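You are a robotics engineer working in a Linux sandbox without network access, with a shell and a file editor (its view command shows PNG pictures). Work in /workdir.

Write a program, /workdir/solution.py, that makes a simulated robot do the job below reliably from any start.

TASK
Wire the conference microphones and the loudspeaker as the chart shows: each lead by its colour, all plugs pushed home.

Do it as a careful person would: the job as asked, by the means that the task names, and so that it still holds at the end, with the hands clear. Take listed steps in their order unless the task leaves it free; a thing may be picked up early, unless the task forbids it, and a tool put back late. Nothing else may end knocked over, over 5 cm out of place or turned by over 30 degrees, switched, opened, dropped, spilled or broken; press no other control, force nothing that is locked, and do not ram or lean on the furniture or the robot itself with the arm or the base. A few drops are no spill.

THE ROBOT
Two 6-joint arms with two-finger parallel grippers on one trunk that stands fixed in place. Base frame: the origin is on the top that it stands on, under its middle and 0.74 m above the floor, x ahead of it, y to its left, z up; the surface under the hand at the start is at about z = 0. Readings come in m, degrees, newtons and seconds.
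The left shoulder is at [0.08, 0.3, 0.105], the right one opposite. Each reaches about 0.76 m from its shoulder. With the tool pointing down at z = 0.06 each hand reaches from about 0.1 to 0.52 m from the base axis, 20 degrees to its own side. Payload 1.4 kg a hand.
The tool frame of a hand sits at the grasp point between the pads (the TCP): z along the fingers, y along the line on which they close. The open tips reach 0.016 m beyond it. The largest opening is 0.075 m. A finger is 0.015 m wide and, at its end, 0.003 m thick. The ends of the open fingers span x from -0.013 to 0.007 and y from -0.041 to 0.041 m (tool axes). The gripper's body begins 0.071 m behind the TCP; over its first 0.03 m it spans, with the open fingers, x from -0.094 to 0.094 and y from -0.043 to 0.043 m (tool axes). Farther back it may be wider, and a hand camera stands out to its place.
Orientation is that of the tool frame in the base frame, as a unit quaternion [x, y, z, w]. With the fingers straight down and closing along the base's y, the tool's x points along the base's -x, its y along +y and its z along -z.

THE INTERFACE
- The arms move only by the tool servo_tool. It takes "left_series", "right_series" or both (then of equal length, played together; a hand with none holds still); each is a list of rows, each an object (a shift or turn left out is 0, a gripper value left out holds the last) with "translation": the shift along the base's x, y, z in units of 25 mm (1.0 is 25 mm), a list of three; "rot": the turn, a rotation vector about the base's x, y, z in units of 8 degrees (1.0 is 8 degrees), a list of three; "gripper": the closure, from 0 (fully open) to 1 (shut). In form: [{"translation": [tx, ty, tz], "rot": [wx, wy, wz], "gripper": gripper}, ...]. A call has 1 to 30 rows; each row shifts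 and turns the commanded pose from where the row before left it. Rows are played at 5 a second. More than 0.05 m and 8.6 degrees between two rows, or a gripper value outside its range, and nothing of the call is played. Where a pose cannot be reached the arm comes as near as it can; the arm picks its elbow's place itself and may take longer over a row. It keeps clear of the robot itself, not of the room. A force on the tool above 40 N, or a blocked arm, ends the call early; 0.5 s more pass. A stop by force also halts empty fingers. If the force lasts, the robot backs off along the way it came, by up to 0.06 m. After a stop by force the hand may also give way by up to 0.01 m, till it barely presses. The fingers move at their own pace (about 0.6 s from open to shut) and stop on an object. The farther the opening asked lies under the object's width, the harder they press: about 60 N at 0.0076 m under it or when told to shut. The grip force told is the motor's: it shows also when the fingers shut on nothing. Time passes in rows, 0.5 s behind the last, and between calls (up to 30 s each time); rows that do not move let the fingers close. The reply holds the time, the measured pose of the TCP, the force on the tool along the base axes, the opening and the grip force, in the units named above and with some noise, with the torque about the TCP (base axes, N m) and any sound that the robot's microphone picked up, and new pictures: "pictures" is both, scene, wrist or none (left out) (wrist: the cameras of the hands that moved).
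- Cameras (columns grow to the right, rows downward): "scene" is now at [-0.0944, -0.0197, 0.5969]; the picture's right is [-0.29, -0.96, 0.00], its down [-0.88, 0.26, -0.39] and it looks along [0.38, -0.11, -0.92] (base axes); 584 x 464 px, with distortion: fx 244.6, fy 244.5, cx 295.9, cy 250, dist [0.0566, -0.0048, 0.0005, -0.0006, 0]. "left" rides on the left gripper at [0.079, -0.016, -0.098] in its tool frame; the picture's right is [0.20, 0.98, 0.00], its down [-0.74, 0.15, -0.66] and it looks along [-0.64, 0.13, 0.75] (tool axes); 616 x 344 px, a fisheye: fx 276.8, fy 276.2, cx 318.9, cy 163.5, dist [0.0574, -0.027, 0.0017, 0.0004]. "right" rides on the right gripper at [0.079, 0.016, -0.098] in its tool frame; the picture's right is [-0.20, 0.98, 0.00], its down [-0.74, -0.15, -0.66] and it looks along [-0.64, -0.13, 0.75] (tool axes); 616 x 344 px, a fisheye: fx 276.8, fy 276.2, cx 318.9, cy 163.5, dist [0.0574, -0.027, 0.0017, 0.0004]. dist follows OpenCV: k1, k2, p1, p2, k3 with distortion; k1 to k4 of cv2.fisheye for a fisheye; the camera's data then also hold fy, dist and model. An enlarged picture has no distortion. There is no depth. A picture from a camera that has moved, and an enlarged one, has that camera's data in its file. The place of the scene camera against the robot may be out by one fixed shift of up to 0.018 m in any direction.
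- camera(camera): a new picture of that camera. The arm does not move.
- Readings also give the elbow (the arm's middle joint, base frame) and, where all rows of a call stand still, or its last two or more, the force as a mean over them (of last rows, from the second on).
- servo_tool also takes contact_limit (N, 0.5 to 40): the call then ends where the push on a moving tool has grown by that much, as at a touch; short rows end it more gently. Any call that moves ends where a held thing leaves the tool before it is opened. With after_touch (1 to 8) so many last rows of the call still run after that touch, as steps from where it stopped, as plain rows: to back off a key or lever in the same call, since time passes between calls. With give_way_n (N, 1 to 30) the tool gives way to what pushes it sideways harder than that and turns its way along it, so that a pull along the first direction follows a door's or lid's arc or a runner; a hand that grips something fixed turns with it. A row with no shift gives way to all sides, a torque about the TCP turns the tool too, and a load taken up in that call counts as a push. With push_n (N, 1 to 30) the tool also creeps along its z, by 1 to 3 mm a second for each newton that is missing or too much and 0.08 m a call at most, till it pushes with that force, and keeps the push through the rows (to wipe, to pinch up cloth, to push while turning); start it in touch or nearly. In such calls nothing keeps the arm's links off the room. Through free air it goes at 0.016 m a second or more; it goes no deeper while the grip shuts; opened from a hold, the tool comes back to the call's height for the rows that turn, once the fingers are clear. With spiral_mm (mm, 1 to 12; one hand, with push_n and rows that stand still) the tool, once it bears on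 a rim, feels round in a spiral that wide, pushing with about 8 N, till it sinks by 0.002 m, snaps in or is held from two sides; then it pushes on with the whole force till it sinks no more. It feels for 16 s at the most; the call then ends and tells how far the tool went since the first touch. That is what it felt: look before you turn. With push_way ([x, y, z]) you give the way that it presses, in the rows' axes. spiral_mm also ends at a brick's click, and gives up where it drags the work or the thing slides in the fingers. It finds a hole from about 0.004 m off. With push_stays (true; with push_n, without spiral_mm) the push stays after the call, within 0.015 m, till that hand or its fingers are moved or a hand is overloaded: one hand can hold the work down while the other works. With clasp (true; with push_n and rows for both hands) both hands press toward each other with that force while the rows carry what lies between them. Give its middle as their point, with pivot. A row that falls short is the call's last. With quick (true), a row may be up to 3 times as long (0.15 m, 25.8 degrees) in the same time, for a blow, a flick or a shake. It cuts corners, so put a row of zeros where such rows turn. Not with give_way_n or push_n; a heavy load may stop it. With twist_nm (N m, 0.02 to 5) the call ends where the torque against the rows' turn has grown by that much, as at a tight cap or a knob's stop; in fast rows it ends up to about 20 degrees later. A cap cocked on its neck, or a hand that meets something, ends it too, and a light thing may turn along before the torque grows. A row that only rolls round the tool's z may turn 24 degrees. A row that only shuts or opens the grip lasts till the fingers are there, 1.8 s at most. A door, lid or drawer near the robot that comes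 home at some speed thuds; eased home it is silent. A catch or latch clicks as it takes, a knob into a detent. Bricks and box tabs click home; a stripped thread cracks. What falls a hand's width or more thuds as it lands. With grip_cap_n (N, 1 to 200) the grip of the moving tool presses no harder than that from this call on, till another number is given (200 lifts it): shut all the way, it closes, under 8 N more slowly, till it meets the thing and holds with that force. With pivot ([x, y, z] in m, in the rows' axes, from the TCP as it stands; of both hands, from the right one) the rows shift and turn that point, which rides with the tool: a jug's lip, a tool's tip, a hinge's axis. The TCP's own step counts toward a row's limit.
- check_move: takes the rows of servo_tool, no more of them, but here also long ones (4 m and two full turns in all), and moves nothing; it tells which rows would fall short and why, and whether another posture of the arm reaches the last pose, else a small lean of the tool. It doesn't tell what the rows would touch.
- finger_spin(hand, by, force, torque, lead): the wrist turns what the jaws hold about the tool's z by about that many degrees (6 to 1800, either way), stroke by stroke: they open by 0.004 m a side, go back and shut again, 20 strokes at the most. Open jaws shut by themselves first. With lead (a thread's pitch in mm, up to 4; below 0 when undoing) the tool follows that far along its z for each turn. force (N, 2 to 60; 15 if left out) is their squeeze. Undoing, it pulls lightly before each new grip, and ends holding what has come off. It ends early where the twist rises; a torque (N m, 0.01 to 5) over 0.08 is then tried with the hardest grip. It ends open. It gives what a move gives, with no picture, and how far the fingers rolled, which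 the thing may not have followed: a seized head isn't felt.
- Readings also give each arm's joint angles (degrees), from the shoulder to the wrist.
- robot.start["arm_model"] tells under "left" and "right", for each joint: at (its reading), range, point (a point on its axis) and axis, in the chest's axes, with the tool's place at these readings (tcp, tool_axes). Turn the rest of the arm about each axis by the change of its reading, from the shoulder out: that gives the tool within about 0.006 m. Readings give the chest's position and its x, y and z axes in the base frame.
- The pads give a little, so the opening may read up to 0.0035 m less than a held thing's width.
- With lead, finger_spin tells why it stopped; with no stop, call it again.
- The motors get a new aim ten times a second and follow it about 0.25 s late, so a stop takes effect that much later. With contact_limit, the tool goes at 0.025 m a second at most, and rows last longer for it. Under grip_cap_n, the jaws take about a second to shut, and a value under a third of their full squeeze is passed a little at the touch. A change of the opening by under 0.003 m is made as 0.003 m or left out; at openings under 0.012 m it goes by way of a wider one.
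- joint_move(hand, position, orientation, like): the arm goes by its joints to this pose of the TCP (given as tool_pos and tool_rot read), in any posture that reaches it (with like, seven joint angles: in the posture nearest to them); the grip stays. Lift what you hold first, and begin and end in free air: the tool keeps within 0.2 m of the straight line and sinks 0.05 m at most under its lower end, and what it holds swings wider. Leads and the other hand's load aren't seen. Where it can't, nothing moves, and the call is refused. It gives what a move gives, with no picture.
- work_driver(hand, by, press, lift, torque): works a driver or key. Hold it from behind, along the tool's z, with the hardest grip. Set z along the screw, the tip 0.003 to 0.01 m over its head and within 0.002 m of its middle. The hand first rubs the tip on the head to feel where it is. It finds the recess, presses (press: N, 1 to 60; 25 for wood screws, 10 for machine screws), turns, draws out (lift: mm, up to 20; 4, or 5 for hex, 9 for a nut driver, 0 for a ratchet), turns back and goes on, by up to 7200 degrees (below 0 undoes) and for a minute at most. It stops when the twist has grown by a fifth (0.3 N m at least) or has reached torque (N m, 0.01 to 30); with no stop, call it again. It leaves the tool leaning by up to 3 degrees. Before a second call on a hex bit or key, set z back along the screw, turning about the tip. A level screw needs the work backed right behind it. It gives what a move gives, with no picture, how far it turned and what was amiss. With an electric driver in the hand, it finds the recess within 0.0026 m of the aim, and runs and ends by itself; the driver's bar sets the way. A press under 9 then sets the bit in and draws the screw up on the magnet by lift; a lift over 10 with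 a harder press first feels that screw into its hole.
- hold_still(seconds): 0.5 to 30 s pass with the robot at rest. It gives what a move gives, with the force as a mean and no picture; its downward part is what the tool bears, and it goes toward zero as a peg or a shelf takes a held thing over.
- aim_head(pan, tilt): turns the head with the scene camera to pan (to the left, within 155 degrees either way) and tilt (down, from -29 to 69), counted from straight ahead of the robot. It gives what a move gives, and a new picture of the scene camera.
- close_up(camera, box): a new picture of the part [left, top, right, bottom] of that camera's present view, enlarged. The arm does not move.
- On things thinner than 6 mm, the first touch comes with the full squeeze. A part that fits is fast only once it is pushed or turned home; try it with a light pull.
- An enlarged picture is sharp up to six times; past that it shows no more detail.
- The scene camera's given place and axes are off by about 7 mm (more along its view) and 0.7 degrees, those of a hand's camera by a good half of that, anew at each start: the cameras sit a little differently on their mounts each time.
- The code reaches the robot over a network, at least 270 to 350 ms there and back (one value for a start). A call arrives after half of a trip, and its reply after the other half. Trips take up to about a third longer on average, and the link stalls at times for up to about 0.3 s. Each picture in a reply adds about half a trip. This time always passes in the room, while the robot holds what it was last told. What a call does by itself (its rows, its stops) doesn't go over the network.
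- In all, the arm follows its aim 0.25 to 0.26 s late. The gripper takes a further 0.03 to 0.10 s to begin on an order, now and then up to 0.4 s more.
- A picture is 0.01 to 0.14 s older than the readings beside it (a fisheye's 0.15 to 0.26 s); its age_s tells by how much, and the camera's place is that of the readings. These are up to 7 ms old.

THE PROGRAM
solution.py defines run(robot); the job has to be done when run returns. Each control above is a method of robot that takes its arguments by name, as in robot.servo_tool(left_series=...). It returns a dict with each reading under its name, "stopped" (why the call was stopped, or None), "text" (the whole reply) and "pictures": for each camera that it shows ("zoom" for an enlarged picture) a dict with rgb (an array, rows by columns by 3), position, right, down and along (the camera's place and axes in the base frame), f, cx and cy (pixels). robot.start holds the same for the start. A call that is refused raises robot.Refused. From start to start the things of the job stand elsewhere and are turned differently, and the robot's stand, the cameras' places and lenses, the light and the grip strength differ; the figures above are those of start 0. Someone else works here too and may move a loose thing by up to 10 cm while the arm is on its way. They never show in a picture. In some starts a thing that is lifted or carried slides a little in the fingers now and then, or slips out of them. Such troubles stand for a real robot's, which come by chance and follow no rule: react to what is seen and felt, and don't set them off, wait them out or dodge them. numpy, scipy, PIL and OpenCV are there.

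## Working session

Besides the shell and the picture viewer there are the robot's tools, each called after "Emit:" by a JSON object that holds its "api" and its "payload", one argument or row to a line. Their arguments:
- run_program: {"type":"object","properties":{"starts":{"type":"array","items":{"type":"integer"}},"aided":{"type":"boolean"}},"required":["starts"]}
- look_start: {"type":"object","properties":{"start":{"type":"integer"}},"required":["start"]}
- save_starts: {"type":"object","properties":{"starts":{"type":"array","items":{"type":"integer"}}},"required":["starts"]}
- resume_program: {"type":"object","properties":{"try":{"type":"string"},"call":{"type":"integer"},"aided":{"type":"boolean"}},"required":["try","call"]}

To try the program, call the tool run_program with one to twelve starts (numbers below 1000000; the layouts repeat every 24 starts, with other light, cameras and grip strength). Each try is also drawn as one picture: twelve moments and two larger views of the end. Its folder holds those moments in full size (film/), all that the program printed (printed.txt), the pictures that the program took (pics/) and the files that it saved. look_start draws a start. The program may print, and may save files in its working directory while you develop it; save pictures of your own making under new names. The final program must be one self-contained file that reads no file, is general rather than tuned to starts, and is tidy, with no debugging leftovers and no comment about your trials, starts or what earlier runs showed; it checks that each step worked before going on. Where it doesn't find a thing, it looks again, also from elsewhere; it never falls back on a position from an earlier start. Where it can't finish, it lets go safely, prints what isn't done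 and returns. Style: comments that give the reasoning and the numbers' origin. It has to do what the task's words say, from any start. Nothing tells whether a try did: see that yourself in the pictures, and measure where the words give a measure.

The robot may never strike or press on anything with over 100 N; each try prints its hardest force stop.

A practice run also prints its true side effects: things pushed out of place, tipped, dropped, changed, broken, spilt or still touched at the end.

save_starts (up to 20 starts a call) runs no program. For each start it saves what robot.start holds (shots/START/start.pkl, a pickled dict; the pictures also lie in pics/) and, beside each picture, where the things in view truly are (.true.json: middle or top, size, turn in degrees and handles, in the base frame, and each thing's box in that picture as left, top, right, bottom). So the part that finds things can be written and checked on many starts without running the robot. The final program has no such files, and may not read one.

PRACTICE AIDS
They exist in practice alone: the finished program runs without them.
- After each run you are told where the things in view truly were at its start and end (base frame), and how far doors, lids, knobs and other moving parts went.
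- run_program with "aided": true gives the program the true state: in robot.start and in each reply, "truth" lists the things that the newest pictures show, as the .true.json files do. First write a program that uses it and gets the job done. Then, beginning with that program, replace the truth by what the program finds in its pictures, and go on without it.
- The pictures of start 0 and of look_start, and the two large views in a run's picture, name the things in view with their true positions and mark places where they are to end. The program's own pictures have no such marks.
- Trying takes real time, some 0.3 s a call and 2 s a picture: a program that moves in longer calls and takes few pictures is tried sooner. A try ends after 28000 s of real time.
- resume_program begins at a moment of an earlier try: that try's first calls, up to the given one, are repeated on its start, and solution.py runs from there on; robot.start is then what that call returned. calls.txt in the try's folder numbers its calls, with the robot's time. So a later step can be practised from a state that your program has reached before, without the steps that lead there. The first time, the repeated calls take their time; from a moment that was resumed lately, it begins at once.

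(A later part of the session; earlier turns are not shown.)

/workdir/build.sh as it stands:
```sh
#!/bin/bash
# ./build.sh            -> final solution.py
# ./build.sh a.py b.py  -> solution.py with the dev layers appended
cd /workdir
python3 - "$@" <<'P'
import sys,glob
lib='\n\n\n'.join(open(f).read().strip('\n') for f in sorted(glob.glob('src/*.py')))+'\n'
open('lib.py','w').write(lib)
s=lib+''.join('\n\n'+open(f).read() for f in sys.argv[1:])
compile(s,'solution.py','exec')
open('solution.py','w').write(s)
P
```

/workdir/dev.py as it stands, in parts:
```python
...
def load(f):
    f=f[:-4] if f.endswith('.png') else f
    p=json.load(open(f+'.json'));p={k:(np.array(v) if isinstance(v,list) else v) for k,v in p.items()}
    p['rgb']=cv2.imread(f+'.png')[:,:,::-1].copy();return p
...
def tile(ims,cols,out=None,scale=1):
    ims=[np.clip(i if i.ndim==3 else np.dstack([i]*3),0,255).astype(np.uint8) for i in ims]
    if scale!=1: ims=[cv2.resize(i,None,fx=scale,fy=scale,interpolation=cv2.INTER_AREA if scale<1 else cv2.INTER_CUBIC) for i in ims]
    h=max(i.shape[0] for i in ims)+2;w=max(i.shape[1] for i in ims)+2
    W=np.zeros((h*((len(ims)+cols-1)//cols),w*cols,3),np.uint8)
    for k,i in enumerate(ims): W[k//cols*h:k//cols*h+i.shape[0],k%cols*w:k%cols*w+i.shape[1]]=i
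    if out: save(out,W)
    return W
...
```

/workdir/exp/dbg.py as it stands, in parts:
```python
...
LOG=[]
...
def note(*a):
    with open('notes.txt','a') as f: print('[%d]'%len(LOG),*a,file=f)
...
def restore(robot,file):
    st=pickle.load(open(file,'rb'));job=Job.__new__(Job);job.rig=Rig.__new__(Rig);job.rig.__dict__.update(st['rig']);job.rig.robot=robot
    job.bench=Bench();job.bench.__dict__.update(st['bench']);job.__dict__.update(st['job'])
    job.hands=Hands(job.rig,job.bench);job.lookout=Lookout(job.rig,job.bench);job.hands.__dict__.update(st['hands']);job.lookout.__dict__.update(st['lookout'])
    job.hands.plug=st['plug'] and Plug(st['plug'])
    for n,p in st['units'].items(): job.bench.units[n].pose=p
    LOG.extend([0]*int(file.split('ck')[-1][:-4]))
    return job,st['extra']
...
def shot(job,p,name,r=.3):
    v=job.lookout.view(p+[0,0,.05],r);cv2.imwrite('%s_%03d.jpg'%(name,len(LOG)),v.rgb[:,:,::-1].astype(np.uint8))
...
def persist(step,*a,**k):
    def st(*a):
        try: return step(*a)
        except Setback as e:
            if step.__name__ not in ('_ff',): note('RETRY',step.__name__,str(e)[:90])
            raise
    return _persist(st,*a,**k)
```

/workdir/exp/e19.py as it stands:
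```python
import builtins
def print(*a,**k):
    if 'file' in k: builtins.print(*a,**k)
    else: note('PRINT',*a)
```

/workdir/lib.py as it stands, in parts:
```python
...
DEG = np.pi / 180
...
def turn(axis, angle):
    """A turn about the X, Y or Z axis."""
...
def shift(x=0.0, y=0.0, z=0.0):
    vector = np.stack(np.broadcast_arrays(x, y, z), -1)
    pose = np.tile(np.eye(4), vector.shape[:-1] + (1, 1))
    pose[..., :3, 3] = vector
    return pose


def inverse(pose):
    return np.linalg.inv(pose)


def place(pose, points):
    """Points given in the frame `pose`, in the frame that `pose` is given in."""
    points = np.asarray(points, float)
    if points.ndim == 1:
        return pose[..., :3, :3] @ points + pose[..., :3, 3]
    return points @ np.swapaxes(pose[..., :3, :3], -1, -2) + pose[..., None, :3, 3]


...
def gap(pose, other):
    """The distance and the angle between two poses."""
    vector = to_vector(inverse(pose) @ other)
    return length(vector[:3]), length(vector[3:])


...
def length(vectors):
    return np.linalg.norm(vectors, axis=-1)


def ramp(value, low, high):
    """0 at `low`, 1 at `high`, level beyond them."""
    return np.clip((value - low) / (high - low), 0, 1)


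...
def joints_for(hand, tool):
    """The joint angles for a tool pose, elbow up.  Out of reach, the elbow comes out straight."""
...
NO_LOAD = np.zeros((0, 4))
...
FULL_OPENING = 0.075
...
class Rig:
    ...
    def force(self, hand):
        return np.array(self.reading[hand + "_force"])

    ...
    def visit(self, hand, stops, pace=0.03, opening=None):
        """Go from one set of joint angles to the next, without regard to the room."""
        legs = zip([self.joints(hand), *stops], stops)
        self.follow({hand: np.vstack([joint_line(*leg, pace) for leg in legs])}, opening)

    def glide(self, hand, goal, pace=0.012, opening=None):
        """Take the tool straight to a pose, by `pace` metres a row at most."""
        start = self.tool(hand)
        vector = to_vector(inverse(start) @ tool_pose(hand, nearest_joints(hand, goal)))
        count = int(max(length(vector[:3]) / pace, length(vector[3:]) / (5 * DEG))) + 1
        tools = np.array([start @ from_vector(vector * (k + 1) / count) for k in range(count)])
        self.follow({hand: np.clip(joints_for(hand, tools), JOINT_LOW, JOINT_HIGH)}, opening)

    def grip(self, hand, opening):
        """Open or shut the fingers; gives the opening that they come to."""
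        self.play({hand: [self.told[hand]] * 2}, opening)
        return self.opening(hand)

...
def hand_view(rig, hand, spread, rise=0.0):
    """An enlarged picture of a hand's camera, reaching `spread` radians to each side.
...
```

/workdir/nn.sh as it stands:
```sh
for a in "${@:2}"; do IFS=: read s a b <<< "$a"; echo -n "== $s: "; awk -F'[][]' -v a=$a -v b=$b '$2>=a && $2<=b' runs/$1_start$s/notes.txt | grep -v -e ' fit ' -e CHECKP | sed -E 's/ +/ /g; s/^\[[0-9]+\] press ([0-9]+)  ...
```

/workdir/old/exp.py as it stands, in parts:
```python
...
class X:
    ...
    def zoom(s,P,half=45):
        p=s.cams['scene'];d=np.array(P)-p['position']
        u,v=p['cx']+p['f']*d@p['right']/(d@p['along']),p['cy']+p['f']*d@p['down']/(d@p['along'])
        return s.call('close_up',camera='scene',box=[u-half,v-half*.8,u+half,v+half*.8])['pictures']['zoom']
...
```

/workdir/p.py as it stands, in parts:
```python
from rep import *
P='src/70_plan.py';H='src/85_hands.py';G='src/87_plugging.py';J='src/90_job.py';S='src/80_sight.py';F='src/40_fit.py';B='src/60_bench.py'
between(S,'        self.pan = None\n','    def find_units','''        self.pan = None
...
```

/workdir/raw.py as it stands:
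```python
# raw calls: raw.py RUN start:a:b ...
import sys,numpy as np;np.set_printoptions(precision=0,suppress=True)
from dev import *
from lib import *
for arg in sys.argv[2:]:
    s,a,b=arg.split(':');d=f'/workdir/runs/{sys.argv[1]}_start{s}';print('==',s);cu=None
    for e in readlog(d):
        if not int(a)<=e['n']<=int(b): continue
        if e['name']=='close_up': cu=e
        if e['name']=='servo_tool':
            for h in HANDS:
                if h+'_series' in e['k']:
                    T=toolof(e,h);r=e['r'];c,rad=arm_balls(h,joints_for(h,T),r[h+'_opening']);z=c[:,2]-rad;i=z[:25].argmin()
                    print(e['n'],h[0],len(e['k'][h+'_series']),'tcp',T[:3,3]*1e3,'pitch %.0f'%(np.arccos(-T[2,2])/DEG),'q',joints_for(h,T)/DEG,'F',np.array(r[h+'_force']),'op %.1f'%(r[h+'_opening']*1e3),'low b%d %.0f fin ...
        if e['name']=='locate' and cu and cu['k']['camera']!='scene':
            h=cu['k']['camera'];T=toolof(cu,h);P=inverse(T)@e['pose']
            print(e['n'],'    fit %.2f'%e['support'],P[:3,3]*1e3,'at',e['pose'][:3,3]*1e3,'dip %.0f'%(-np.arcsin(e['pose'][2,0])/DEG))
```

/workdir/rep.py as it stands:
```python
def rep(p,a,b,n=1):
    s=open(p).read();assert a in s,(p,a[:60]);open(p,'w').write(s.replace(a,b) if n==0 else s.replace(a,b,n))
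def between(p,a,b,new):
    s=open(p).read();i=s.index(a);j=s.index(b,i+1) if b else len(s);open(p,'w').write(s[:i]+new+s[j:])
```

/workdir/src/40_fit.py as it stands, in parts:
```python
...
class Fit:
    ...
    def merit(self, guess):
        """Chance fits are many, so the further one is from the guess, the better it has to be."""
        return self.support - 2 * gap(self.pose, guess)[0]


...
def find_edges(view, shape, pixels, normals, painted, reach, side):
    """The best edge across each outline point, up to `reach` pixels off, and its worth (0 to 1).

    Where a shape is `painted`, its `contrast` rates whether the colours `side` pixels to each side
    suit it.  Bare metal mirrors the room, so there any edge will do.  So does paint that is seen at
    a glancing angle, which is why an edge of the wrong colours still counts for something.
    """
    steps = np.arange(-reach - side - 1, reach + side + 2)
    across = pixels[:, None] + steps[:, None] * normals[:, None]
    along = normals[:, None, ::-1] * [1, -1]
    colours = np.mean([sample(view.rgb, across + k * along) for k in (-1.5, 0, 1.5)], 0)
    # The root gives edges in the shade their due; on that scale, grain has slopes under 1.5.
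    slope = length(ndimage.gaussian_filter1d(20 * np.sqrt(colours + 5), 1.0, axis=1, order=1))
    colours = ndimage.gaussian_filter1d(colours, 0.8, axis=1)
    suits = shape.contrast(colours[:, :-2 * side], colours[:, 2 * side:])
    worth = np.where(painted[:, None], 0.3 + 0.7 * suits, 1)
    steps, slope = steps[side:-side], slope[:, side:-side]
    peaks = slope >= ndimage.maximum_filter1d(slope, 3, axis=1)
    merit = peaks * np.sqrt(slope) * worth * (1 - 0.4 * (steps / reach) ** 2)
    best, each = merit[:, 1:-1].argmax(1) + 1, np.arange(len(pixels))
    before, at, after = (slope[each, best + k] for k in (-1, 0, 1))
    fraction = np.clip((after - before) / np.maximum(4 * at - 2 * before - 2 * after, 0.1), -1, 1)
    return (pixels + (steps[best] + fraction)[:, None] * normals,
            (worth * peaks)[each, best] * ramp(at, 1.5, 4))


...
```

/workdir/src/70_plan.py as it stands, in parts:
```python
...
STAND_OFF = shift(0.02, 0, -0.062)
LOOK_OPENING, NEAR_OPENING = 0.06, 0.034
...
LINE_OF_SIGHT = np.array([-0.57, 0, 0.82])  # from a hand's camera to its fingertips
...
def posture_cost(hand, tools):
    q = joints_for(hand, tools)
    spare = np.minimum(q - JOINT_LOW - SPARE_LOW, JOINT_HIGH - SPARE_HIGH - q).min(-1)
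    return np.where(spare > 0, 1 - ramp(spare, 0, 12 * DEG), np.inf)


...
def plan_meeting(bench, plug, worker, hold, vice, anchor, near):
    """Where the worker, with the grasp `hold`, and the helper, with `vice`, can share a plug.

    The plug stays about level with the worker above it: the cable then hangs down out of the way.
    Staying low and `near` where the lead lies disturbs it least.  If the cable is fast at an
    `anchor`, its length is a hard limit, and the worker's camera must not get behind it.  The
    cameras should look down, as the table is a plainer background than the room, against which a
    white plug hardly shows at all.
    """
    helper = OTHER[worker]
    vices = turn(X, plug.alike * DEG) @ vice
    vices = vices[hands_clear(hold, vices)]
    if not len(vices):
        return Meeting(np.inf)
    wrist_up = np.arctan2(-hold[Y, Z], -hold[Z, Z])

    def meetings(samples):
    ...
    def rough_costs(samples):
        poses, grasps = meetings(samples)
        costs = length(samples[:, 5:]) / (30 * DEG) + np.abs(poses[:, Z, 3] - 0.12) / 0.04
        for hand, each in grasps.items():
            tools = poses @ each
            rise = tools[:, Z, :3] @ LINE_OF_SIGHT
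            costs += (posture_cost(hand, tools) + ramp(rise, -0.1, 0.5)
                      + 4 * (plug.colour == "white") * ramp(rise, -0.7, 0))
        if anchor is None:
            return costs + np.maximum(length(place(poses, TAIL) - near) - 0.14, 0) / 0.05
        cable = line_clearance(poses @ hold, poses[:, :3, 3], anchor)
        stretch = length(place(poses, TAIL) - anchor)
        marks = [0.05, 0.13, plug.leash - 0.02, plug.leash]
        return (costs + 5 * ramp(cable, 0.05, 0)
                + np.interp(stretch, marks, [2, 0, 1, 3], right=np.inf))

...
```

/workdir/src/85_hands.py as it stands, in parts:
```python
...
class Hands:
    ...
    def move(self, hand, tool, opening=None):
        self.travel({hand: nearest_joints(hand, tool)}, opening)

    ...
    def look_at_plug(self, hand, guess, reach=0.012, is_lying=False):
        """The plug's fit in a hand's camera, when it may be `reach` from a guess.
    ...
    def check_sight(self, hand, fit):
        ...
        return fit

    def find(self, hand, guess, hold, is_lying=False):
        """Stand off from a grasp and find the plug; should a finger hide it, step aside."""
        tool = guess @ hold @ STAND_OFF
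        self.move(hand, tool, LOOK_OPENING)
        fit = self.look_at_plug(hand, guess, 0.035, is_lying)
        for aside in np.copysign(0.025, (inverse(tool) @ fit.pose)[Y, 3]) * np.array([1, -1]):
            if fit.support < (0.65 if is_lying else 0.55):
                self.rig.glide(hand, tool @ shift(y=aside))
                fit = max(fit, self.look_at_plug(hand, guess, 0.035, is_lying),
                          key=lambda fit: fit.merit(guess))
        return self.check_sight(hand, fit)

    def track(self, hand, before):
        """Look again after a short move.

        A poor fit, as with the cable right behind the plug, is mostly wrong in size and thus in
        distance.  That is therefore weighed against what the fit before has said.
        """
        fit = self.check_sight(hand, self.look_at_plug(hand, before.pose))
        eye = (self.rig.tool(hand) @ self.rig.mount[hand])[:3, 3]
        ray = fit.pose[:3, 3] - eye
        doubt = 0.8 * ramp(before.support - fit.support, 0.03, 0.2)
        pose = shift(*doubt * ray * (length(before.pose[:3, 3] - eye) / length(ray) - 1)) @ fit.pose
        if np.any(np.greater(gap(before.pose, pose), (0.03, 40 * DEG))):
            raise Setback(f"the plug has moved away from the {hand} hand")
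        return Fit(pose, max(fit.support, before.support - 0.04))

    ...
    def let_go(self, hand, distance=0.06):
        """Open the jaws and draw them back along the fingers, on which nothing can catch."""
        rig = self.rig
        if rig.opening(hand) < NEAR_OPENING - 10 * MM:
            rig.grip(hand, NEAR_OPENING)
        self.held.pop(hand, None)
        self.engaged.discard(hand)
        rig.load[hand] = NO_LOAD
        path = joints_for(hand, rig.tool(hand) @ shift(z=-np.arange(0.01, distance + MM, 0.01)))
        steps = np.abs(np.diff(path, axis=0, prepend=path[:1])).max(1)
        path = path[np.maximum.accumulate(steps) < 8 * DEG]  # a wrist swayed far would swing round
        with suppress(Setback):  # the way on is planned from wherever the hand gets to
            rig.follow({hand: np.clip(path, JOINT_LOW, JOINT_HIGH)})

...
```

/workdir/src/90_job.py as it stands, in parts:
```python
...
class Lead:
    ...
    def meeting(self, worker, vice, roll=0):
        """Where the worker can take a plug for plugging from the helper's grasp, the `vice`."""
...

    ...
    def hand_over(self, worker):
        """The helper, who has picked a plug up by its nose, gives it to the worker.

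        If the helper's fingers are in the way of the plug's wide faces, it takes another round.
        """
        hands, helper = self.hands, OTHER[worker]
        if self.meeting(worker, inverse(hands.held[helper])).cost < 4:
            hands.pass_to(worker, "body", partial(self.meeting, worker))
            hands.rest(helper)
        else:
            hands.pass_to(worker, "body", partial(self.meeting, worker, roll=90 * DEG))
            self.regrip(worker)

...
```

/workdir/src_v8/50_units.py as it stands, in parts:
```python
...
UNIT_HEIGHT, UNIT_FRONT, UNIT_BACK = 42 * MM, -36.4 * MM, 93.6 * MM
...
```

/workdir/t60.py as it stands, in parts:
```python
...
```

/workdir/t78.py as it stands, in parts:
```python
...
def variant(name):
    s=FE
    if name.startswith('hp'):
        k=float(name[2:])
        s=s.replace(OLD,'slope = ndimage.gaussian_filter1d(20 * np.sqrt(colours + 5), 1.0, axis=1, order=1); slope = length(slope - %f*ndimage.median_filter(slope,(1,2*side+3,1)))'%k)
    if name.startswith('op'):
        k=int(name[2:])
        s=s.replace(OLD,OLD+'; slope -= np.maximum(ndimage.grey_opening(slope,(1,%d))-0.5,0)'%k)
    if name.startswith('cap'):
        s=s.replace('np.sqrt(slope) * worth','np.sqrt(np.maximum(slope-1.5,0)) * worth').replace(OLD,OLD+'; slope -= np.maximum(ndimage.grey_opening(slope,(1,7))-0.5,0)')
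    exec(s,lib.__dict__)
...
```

View /workdir/v/a.png

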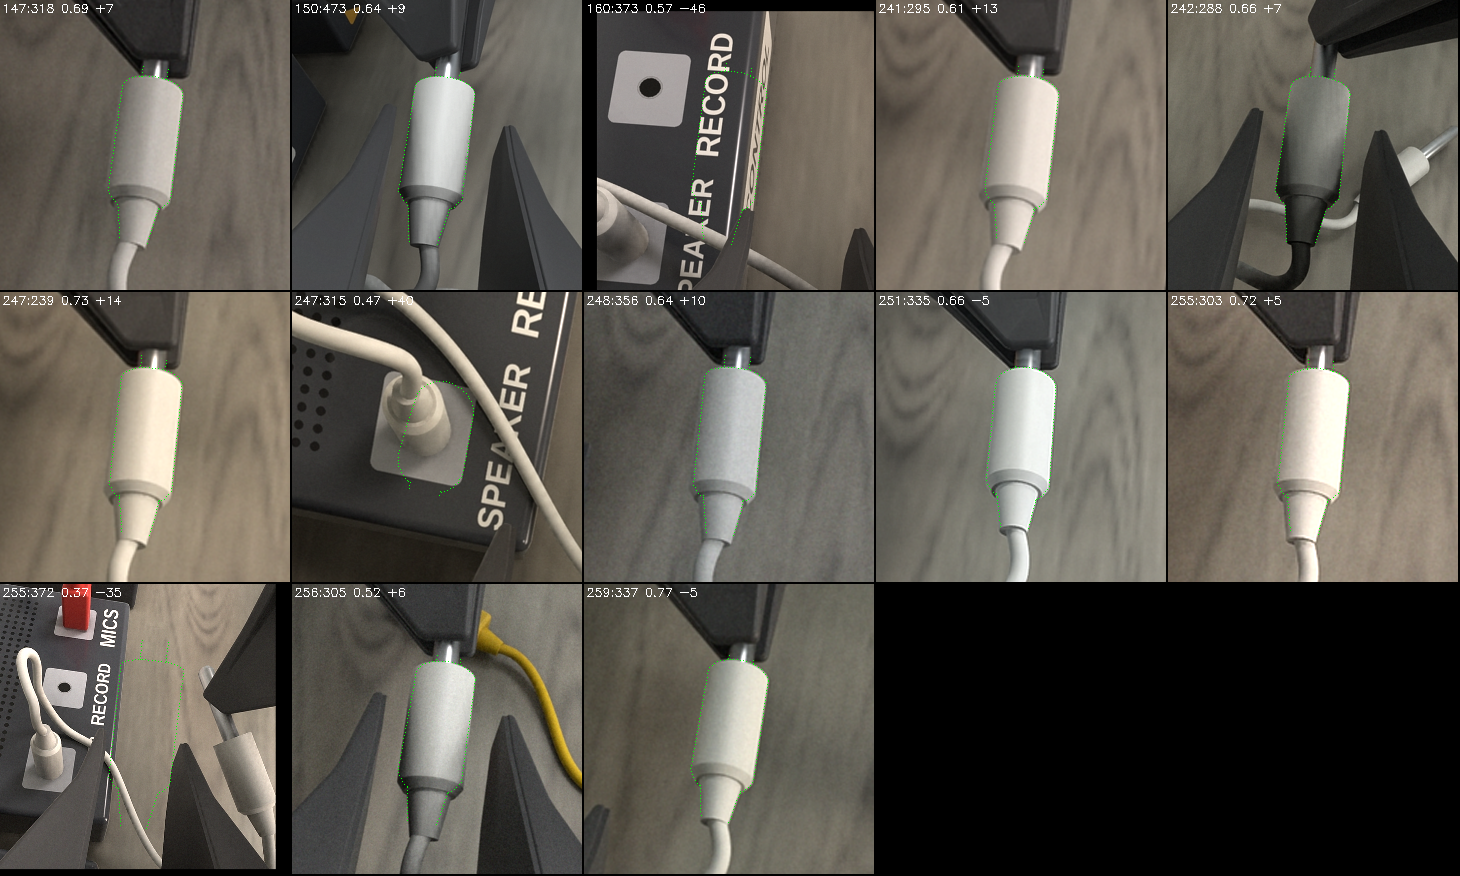

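```bash
cd /workdir && python raw.py 044 247:311:332 255:366:384 | cut -c1-135; grep -n "^class\|^@dataclass" -A7 src/50_units.py src/55_chart.py | head -50
```

```text
== 247
311     fit 0.44 [-14.6 -21.  108.6] at [389.4 188.8  90.3] dip -14
311     fit 0.19 [ 0.8 -2.1 37.9] at [351.8 231.3 139.2] dip -16
311     fit 0.57 [  0.1 -21.1  73.9] at [381.1 210.3 120.2] dip 16
312 l 6 tcp [361.2 271.5 157.4] pitch 60 q [ 27.7   4.9 120.3  63.2 -59.6  81.3] F [ 0.4  0.4 -0.5] op 59.7 low b0 45 fing 119  
313     fit 0.38 [-5.4 -8.8 82.3] at [395.8 211.8 111.4] dip -9
313     fit 0.27 [ 1.2 18.2 35.9] at [356.8 235.  140.8] dip -17
313     fit 0.62 [-7.  -4.3 83.1] at [391.6 210.1 109.7] dip 8
313     fit 0.60 [-6.2 -4.5 81.1] at [391.3 211.3 111.4] dip 9
314 l 10 tcp [388.7 226.8 135.7] pitch 38 q [ 11.   15.1  99.   71.7 -37.1  76.8] F [-2.4 -1.4 -0.3] op 26.7 low b0 45 fing 120  
315     fit 0.32 [ -2.5 -13.   53.1] at [403.7 196.6  92.5] dip 6
315     fit 0.35 [ -1.4 -17.8  52. ] at [408.4 196.4  94.3] dip 14
315     fit 0.43 [  0.1 -23.6  57. ] at [414.3 192.3  91.4] dip 19
315     fit 0.50 [ -8.5 -33.5  70.6] at [424.9 190.9  75.8] dip 50
316 l 9 tcp [390.4 264.4 181.1] pitch 38 q [ 17.2  17.3  85.9  86.3 -36.5  69. ] F [-0.7  0.4 -0.7] op 26.7 low b0 45 fing 165  
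317 l 26 tcp [278.1 299.6 331.2] pitch 50 q [ -0.7 -29.6  86.4  73.    1.    0.9] F [-0.8  0.1 -0.4] op 26.7 low b0 45 fing 318  
318     fit 0.13 [-10.2  -0.   37.9] at [376.6 214.8 111.2] dip -38
319 r 9 tcp [317.5 126.6 124. ] pitch 37 q [ 68.3  26.6  81.   39.  -16.5  54.1] F [ 0.4  3.2 -0.1] op 4.8 low b0 45 fing 108  
320 l 27 tcp [301.6 201.7 141.7] pitch 62 q [ 17.4  -1.1 131.9  63.3 -60.5  77.3] F [-1.6 -1.6  0.4] op 59.7 low b0 45 fing 99  
321     fit 0.59 [-16.6  -9.9  62.4] at [318.  157.2  96.9] dip -18
321     fit 0.22 [ 1.7 -6.4 33.4] at [312.9 173.2 127. ] dip -18
321     fit 0.60 [-15.4 -10.   59.8] at [317.9 158.8  99.1] dip -4
322 l 7 tcp [313.6 184.  112.1] pitch 63 q [ 12.5   1.3 138.   44.5 -62.9  88. ] F [0.8 0.  0.6] op 26.7 low b0 45 fing 69  
323     fit 0.45 [-2.3  1.8 33.5] at [317.  155.3  94.9] dip -19
323     fit 0.27 [20.9 -6.1 -5.9] at [321.1 181.2 133.2] dip -18
323     fit 0.46 [-1.8  1.7 32.5] at [317.  156.   95.8] dip -19
324 l 4 tcp [310.7 182.2 104.6] pitch 64 q [ 12.4  -0.8 143.4  34.3 -64.4  91.3] F [ 0.1 -0.4 -1.6] op 26.7 low b18 38 fing 59  
325     fit 0.53 [ 3.7 -0.6 27. ] at [317.4 157.1  96.2] dip -15
325     fit 0.53 [ 3.6 -0.5 27.3] at [317.4 156.9  96. ] dip -14
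326 l 5 tcp [316.  165.  101.6] pitch 60 q [  7.   -3.2 143.2  30.  -59.4 100.1] F [ 0.9 -0.1 -0.1] op 26.7 low b18 44 fing 63  
327     fit 0.52 [-0.9  1.3 11.4] at [316.9 155.6  95.1] dip -9
327     fit 0.51 [-0.9  1.3 11.4] at [316.9 155.6  95.1] dip -6
328 l 5 tcp [315.  163.5 100.3] pitch 54 q [  5.4  -4.4 140.1  35.8 -53.7  99. ] F [-2.5 -1.2 -1.5] op 26.7 low b0 45 fing 71  
329     fit 0.52 [-0.2 -0.6  9.5] at [317.1 156.2  94.6] dip -11
329     fit 0.48 [-0.9 -0.5 10.4] at [317.1 155.9  93.5] dip -5
330 l 2 tcp [315.5 163.7 100.2] pitch 54 q [  5.4  -4.4 140.   35.7 -53.7  99.2] F [-0.7 -0.5 -0.1] op 13.2 low b0 45 fing 71  
331 r 2 tcp [316.4 126.6 124.6] pitch 37 q [ 68.4  26.4  81.1  38.9 -16.5  54. ] F [0.9 2.7 0.7] op 33.9 low b0 45 fing 100  
332 r 9 tcp [289.2 103.  173.8] pitch 37 q [ 70.8  19.2  80.   47.9 -17.9  51.9] F [ 0.2  0.2 -0.8] op 33.9 low b0 45 fing 149  
== 255
366 r 21 tcp [345.2 189.3 144.3] pitch 36 q [65.5 40.2 54.7 49.4 -5.5 67.7] F [ 0.5 -0.1  0.1] op 4.8 low b0 45 fing 128  
367 l 29 tcp [325.  265.7 162.3] pitch 61 q [ 31.   -2.7 127.7  67.2 -60.1  79.5] F [1.4 0.4 1.3] op 60.0 low b0 45 fing 121  
368     fit 0.47 [-27.8 -18.8 112.8] at [374.9 195.5  82.1] dip -13
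368     fit 0.32 [ 0.6 -2.2 28.9] at [337.4 243.4 148.7] dip -13
368     fit 0.57 [-11.2 -20.8  73.5] at [367.  220.8 115.6] dip 10
369 l 5 tcp [344.5 275.9 158.3] pitch 61 q [ 30.7   2.7 123.7  66.1 -60.6  79.6] F [-0.3  0.6 -1.3] op 60.0 low b0 45 fing 116  
370     fit 0.45 [-18.7   0.1 111.1] at [379.  194.3  88.7] dip -18
370     fit 0.39 [-0.4 16.4 33.9] at [341.7 241.8 142.6] dip -22
370     fit 0.65 [-9.1  0.3 98.4] at [376.8 200.4 103.2] dip -19
370     fit 0.65 [-8.6  0.3 97. ] at [376.5 201.4 104.4] dip -16
371 l 9 tcp [378.7 227.  117.2] pitch 64 q [ 16.9  28.2 104.6  75.8 -60.1  56.1] F [-0.5 -1.5 -0.1] op 27.0 low b0 45 fing 72  
372     fit 0.29 [10.7 -2.1 28.4] at [381.3 196.8 114.4] dip -20
372     fit 0.32 [ 26.6  -5.8 -15.3] at [383.6 229.2 148. ] dip -28
372     fit 0.28 [13.7 -2.9 20.8] at [381.8 202.4 120.5] dip -26
373 l 9 tcp [387.7 284.9 130.6] pitch 61 q [ 25.4  31.8  93.9  86.4 -55.4  43.1] F [-2.3 -1.2 -0.4] op 27.0 low b0 45 fing 88  
374 l 24 tcp [278.1 300.5 334.2] pitch 50 q [  0.3 -29.   85.1  73.8  -0.1   0.4] F [0.1 1.6 0.2] op 27.0 low b0 45 fing 321  
375     fit 0.16 [-15.2  -0.   36.5] at [346.9 217.3 115.1] dip -36
376 r 9 tcp [307.7 124.7 123.1] pitch 38 q [ 69.5  24.2  85.3  35.6 -17.5  53.4] F [ 1.5  1.3 -0.8] op 4.8 low b0 45 fing 107  
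377 l 27 tcp [305.8 205.4 139.2] pitch 61 q [ 17.9  -0.5 131.4  62.3 -59.9  76.9] F [2.  2.  0.7] op 60.0 low b0 45 fing 99  
378     fit 0.65 [-21.6   6.2  72.4] at [308.5 152.2  85.2] dip -18
378     fit 0.30 [ 2.2 -2.1 35.9] at [313.8 173.9 123.6] dip -13
378     fit 0.65 [-22.1   6.4  73.2] at [308.3 151.8  84.4] dip -8
379 l 8 tcp [302.6 178.7  96.6] pitch 64 q [ 11.9   3.  141.6  43.  -63.9  92.8] F [-1.  -1.3 -1.1] op 27.0 low b17 29 fing 49  
380     fit 0.60 [ 3.  -3.2 31. ] at [310.4 150.7  85.2] dip -18
380     fit 0.57 [ 3.  -3.1 30.8] at [310.3 150.8  85.3] dip -11
381 l 5 tcp [304.  177.   98.7] pitch 64 q [ 11.3  -1.7 145.2  34.9 -63.6  98. ] F [-0.3  0.  -0.1] op 27.0 low b17 33 fing 53  
382     fit 0.58 [ 0.2 -1.9 30.4] at [311.5 150.7  85.2] dip -12
382     fit 0.60 [ 0.3 -1.9 30.3] at [311.5 150.8  85.3] dip -15
383 l 5 tcp [306.2 182.2 105.1] pitch 57 q [ 11.2  -1.  137.7  48.3 -57.1  93. ] F [-0.4 -0.1 -0.9] op 27.0 low b0 45 fing 69  
384 l 4 tcp [308.6 176.2 101.9] pitch 57 q [  9.6  -0.9 138.5  44.9 -57.4  95.8] F [-1.1 -0.2  0.6] op 27.0 low b0 45 fing 65  
src/50_units.py:21:@dataclass
src/50_units.py:22:class Unit:
src/50_units.py-23-    name: str
src/50_units.py-24-    width: float
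src/50_units.py-25-    sockets: dict  # name -> (y, whether it is round), from left to right
src/50_units.py-26-    pose: np.ndarray = None
src/50_units.py-27-
src/50_units.py-28-    def socket(self, name):
src/50_units.py-29-        return self.pose @ shift(y=self.sockets[name][0])
--
src/55_chart.py:11:class Chart:
src/55_chart.py-12-    def __init__(self, units):
src/55_chart.py-13-        """`units` stand in this order from left to right."""
src/55_chart.py-14-        self.units = units
src/55_chart.py-15-        edges = np.cumsum([0] + [CHART_SCALE * unit.width + CHART_GAP for unit in units])
src/55_chart.py-16-        self.middles = (edges[-1] - edges[:-1] - edges[1:]) / 2
src/55_chart.py-17-
src/55_chart.py-18-    def outline(self, view, pose):
```

```bash
cd /workdir && python - <<'P'
from rep import *
rep('src/40_fit.py','''    slope = length(ndimage.gaussian_filter1d(20 * np.sqrt(colours + 5), 1.0, axis=1, order=1))
''','''    slope = ndimage.gaussian_filter1d(20 * np.sqrt(colours + 5), 1.0, axis=1, order=1)
    if shape.is_round:  # its shading is a long slope, not an edge
        slope -= ndimage.median_filter(slope, (1, 2 * side + 3, 1))
    slope = length(slope)
''')
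rep('src/50_units.py','''    pose: np.ndarray = None

''','''    pose: np.ndarray = None
    is_round = False

''')
rep('src/55_chart.py','''class Chart:
''','''class Chart:
    is_round = False

''')
between('src/85_hands.py','    def find(','    def track','''    def find(self, hand, guess, hold, is_lying=False):
        """Stand off from a grasp and find the plug; should a finger hide it, step aside."""
        def trust(fit):  # one that does not lie about is turned as expected, to within 12 degrees
            angle = gap(fit.pose, guess)[1] * (not is_lying)
            return fit.merit(guess) - 0.15 * ramp(angle, 12 * DEG, 24 * DEG)

        tool = guess @ hold @ STAND_OFF
        self.move(hand, tool, LOOK_OPENING)
        fit = self.look_at_plug(hand, guess, 0.035, is_lying)
        for aside in np.copysign(0.025, (inverse(tool) @ fit.pose)[Y, 3]) * np.array([1, -1]):
            if trust(fit) < (0.6 if is_lying else 0.51):
                self.rig.glide(hand, tool @ shift(y=aside))
                fit = max(fit, self.look_at_plug(hand, guess, 0.035, is_lying), key=trust)
        return self.check_sight(hand, fit)

''')
rep('src/70_plan.py','''            rise = tools[:, Z, :3] @ LINE_OF_SIGHT
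            costs += (posture_cost(hand, tools) + ramp(rise, -0.1, 0.5)
                      + 4 * (plug.colour == "white") * ramp(rise, -0.7, 0))
''','''            sight = tools[:, :3, :3] @ LINE_OF_SIGHT
            costs += posture_cost(hand, tools) + ramp(sight[:, Z], -0.1, 0.5)
            if plug.colour == "white":
                beyond = place(inverse(bench.row), poses[:, :3, 3] + 0.08 * sight)[:, X]
                costs += 4 * ramp(sight[:, Z], -0.7, 0) + ramp(beyond - UNIT_FRONT, -0.08, -0.02)
''')
rep('src/70_plan.py','''    cameras should look down, as the table is a plainer background than the room, against which a
    white plug hardly shows at all.
''','''    cameras should look down on the bare table: a white plug hardly shows against the room, and the
    units' white lettering can pass for it.
''')
rep('src/90_job.py','if self.meeting(worker, inverse(hands.held[helper])).cost < 4:','if self.plug.is_round or self.meeting(worker, inverse(hands.held[helper])).cost < 4:')
rep('src/85_hands.py','''            rig.grip(hand, NEAR_OPENING)
        self.held.pop''','''            persist(rig.grip, hand, NEAR_OPENING)
        self.held.pop''')
P
grep -n "CHECKP" runs/044_start258/notes.txt | head -3; sed -n 112,117p runs/044_start258/calls.txt | cut -c1-100
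cat > exp/e28.py <<'P'
def at(robot,d,ck,n):
    job,ex=restore(robot,f'/workdir/runs/{d}/ck{ck}.pkl')
    with open(f'/workdir/runs/{d}/log.pkl','rb') as f:
        while True:
            e=pickle.load(f)
            if 'told' in e and e['n']==n: break
    LOG[:]=[0]*n
    job.rig.reading=e['r'];job.rig.told=e['told'];job.rig.__dict__.setdefault('pops',0);job.__dict__.setdefault('snags',Counter());job.bench.__dict__.pop('clutter',0)
    return job,ex
P
cat > exp/e29.py <<'P'
def run(robot):
    job,ex=at(robot,'044_start258',97,114)
    rig=job.rig;h='right';T=rig.tool(h);rig.load[h]=NO_LOAD
    def pics():
        shot(job,T[:3,3]+[-.08,0,0],'s',.17);hand_view(rig,h,.6,-.2);hand_view(rig,'left',.6,0);note(rig.force(h))
    pics()
    for d in (.05,.09,.12):
        rig.glide(h,T@shift(z=-d));pics()
P
./build.sh exp/dbg.py exp/e19.py exp/e28.py exp/e29.py; ls runs/044_start258/ck*
```

```text
1:[28] CHECKPOINT
62:[100] CHECKPOINT
89:[129] CHECKPOINT
112 270.1 s servo_tool
113 271.9 s servo_tool
114 273.4 s servo_tool
115 277.9 s servo_tool
116 282.0 s servo_tool
117 285.9 s servo_tool
runs/044_start258/ck100.pkl
runs/044_start258/ck129.pkl
runs/044_start258/ck151.pkl
runs/044_start258/ck158.pkl
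runs/044_start258/ck165.pkl
runs/044_start258/ck172.pkl
runs/044_start258/ck179.pkl
runs/044_start258/ck232.pkl
runs/044_start258/ck259.pkl
runs/044_start258/ck28.pkl
runs/044_start258/ck281.pkl
runs/044_start258/ck345.pkl
runs/044_start258/ck376.pkl
runs/044_start258/ck399.pkl
runs/044_start258/ck481.pkl
runs/044_start258/ck514.pkl
```

```bash
cd /workdir && sed -i 's/,97,114/,100,114/' exp/e29.py && ./build.sh exp/dbg.py exp/e19.py exp/e28.py exp/e29.py
```

```text
(no output)
```

Emit:
{"api": "resume_program", "payload": {
  "try": "044_start258",
  "call": 114
}}

```text
start 258: the program ran to its end; ended at 288 s after 15 calls; force stops 1, the hardest at 40 N; side effects: conf blue a is still touched; conf blue lead is still touched; picture: runs/045_start258/film.png
truly, at the start (base frame, m): white lead middle [0.189, 0.271, 0.003]; white plug middle [0.27, 0.326, 0.008], turned -77.0 degrees; white plug middle [0.286, 0.256, 0.008], turned -77.0 degrees; red lead middle [0.215, 0.091, 0.003]; red plug middle [0.307, 0.122, 0.008], turned -93.0 degrees; red plug middle [0.303, 0.05, 0.008], turned -93.0 degrees; blue lead middle [0.231, -0.117, 0.007]; blue plug middle [0.3, -0.037, 0.008], turned -58.0 degrees; blue plug middle [0.338, -0.098, 0.008], turned -58.0 degrees; yellow lead middle [0.183, -0.167, 0.003]; yellow plug middle [0.28, -0.177, 0.008], turned -118.0 degrees; yellow plug middle [0.246, -0.24, 0.008], turned -118.0 degrees; loudspeaker middle [0.468, 0.351, 0.076], turned -91.0 degrees; guest microphone middle [0.463, -0.15, 0.115], turned -90.0 degrees; clerk microphone middle [0.471, -0.297, 0.115], turned -88.0 degrees; control unit middle [0.463, 0.18, 0.021], turned -90.0 degrees
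truly, at the end (base frame, m): white lead middle [0.189, 0.271, 0.003]; white plug middle [0.27, 0.326, 0.008], turned -77.0 degrees; white plug middle [0.286, 0.256, 0.008], turned -77.0 degrees; red lead middle [0.213, 0.091, 0.003]; red plug middle [0.307, 0.122, 0.008], turned -93.0 degrees; red plug middle [0.301, 0.05, 0.008], turned -94.0 degrees; blue lead middle [0.371, 0.025, 0.157]; blue plug middle [0.303, 0.086, 0.085], turned 43.0 degrees; blue plug middle [0.399, -0.003, 0.056], turned 164.0 degrees; yellow lead middle [0.183, -0.167, 0.003]; yellow plug middle [0.28, -0.177, 0.008], turned -118.0 degrees; yellow plug middle [0.246, -0.24, 0.008], turned -118.0 degrees; chair microphone middle [0.437, 0.021, 0.115], turned -106.0 degrees; control unit middle [0.463, 0.18, 0.021], turned -90.0 degrees; guest microphone middle [0.463, -0.15, 0.115], turned -90.0 degrees; loudspeaker middle [0.468, 0.351, 0.076], turned -91.0 degrees
```

```bash
cd /workdir; cat runs/045_start258/notes.txt | cut -c1-200; python t60.py 045 440 258:117:scene 258:121:scene 258:129:scene 258:117:right 258:121:right 258:129:right 258:117:left 258:121:left 258:129:left
```

```text
[117] [ 0.  -0.9 -0.1]
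[121] [ 1.4  1.1 -2.3]
[125] [ 1.   0.8 -5.8]
[129] [ 3.3  3.2 -9.4]
```

View /workdir/v/a.png

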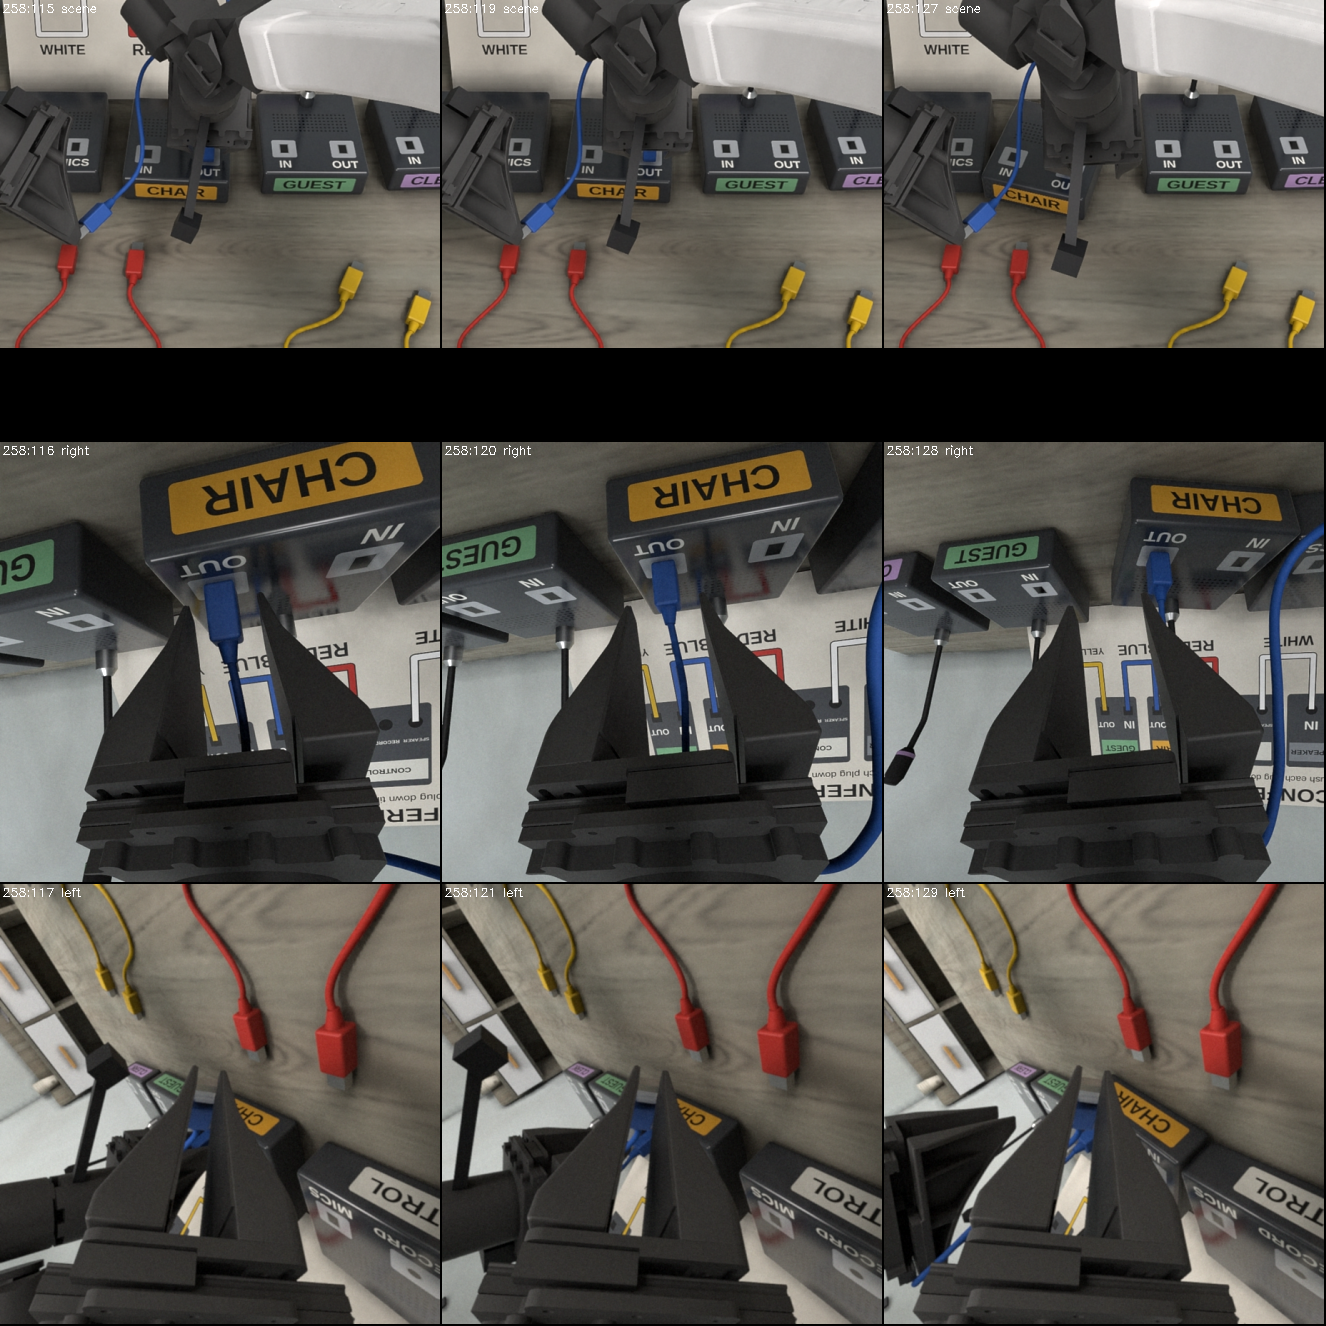

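```bash
cd /workdir && ./nn.sh 044 258:60:100; python raw.py 044 258:72:92 | grep -v fit | cut -c1-60 | head -20
cat > exp/e29.py <<'P'
def run(robot):
    job,ex=at(robot,'044_start258',100,114)
    rig=job.rig;h='right';T=rig.tool(h);rig.load[h]=NO_LOAD
    def pics():
        shot(job,T[:3,3]+[-.08,0,0],'s',.2);hand_view(rig,h,.6,-.2);note(rig.force(h))
    rig.glide(h,T@shift(z=-.04));rig.grip(h,FULL_OPENING);pics()
    rig.glide(h,T@shift(z=-.09));pics()
    if rig.force(h)[2]<-3.5:
        rig.glide(h,T@shift(z=-.04))
        q=joints_for(h,shift(-.03,-.04,0)@T@shift(z=-.05)@turn(Z,-55*DEG));note(q/DEG)
        rig.visit(h,[q],.012);pics()
        rig.glide(h,shift(0,-.04,0)@rig.tool(h)@turn(Y,35*DEG));pics()
        rig.glide(h,shift(0,-.04,0.02)@rig.tool(h));pics()
    else:
        rig.glide(h,T@shift(z=-.15));pics()
P
./build.sh exp/dbg.py exp/e19.py exp/e28.py exp/e29.py
```

```text
== 258: [62] take right body 14.3 [-0.3 1.7 10.1] lean 127 [62] let_go left t=122 [66] lay_out right t=131 [75] loose [178 43 7](98,1,0) [75] pick left nose cost 2.4 lean -162 t=167 [80]  force on the tool passed its limit at 40 N (the readin [80] SETBACK far stopped in row 4 (left hand): the force on  [81] let_go left t=180 [84] lay_out right t=188 [91] loose [186 23 7](98,0,0) [91] pick left nose cost 1.7 lean -162 t=217 [98] take left nose 10.5 [-29.3 0.3 22.8] lean -162 [99] travel_together 19 rows [100] run t=242 
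== 258
73 r 30 tcp [ 252.9 -152.3  100.1] pitch 41 q [ 54.9 -40.2 1
74 r 11 tcp [ 248.9 -257.6   63.3] pitch 38 q [ 36.4 -51.1 1
76 l 17 tcp [181.5 119.3  72.4] pitch 22 q [-46.4 -11.4 126.
78 l 8 tcp [175.2  71.5  36.2] pitch 27 q [-53.1  -5.3 130.9
80 l 5 tcp [169.8  66.2  21.4] pitch 27 q [-54.9  -3.5 132.9
82 l 9 tcp [178.5  93.4  72.6] pitch 27 q [-49.1  -9.6 125.8
83 l 16 tcp [279.1 296.8 333.8] pitch 51 q [ -1.8 -29.5  86.
85 r 14 tcp [ 211.3 -110.5  109.6] pitch 1 q [ 60.2  -1.1 10
86 r 15 tcp [ 323.7 -152.7  201.1] pitch 50 q [ 60.   -1.7 1
87 r 26 tcp [262.2 119.3 368.2] pitch 59 q [72.   5.3 68.7 4
89 r 30 tcp [ 264.5 -182.9   99.2] pitch 41 q [ 49.6 -43.4 1
90 r 11 tcp [ 261.9 -290.    62.8] pitch 38 q [ 26.9 -50.5 1
92 l 17 tcp [174.1  96.1  69.5] pitch 18 q [-60.4 -14.2 129.
```

Emit:
{"api": "resume_program", "payload": {
  "try": "044_start258",
  "call": 114
}}

```text
start 258: the program ran to its end; ended at 296 s after 17 calls; force stops 0; side effects: conf blue a is still touched; conf blue lead is still touched; picture: runs/046_start258/film.png
truly, at the start (base frame, m): white lead middle [0.189, 0.271, 0.003]; white plug middle [0.27, 0.326, 0.008], turned -77.0 degrees; white plug middle [0.286, 0.256, 0.008], turned -77.0 degrees; red lead middle [0.215, 0.091, 0.003]; red plug middle [0.307, 0.122, 0.008], turned -93.0 degrees; red plug middle [0.303, 0.05, 0.008], turned -93.0 degrees; blue lead middle [0.231, -0.117, 0.007]; blue plug middle [0.3, -0.037, 0.008], turned -58.0 degrees; blue plug middle [0.338, -0.098, 0.008], turned -58.0 degrees; yellow lead middle [0.183, -0.167, 0.003]; yellow plug middle [0.28, -0.177, 0.008], turned -118.0 degrees; yellow plug middle [0.246, -0.24, 0.008], turned -118.0 degrees; loudspeaker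 middle [0.468, 0.351, 0.076], turned -91.0 degrees; guest microphone middle [0.463, -0.15, 0.115], turned -90.0 degrees; clerk microphone middle [0.471, -0.297, 0.115], turned -88.0 degrees; control unit middle [0.463, 0.18, 0.021], turned -90.0 degrees
truly, at the end (base frame, m): white lead middle [0.189, 0.271, 0.003]; white plug middle [0.27, 0.326, 0.008], turned -77.0 degrees; white plug middle [0.286, 0.256, 0.008], turned -77.0 degrees; red lead middle [0.213, 0.091, 0.003]; red plug middle [0.307, 0.122, 0.008], turned -93.0 degrees; red plug middle [0.301, 0.05, 0.008], turned -94.0 degrees; blue lead middle [0.386, 0.009, 0.147]; blue plug middle [0.304, 0.086, 0.085], turned 43.0 degrees; blue plug middle [0.421, -0.027, 0.055], turned 178.0 degrees; yellow lead middle [0.183, -0.167, 0.003]; yellow plug middle [0.28, -0.177, 0.008], turned -118.0 degrees; yellow plug middle [0.246, -0.24, 0.008], turned -118.0 degrees; guest microphone middle [0.463, -0.15, 0.115], turned -90.0 degrees; chair microphone middle [0.451, 0.005, 0.115], turned -93.0 degrees; control unit middle [0.463, 0.18, 0.021], turned -90.0 degrees; clerk microphone middle [0.471, -0.297, 0.115], turned -88.0 degrees
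```

```bash
cd /workdir; cat runs/046_start258/notes.txt | cut -c1-200; python - <<'P'
from dev import *
F=sorted(glob.glob('runs/046_start258/pics/*zoom.png'))[-10:]
tile([cv2.resize(cv2.imread(f)[:,:,::-1],(330,300))*1.3 for f in F],4,'v/a.png')
P
```

```text
[118] [ 3.4  2.9 -0.8]
[121] [ 0.7 -0.3 -5.6]
[122] [ 50.3  14.1  98.6  45.9 -28.9   4.8]
[125] [ 1.4  0.6 -0.6]
[128] [-2.5 -2.8 -2.3]
[131] [2.  1.1 0.6]
```

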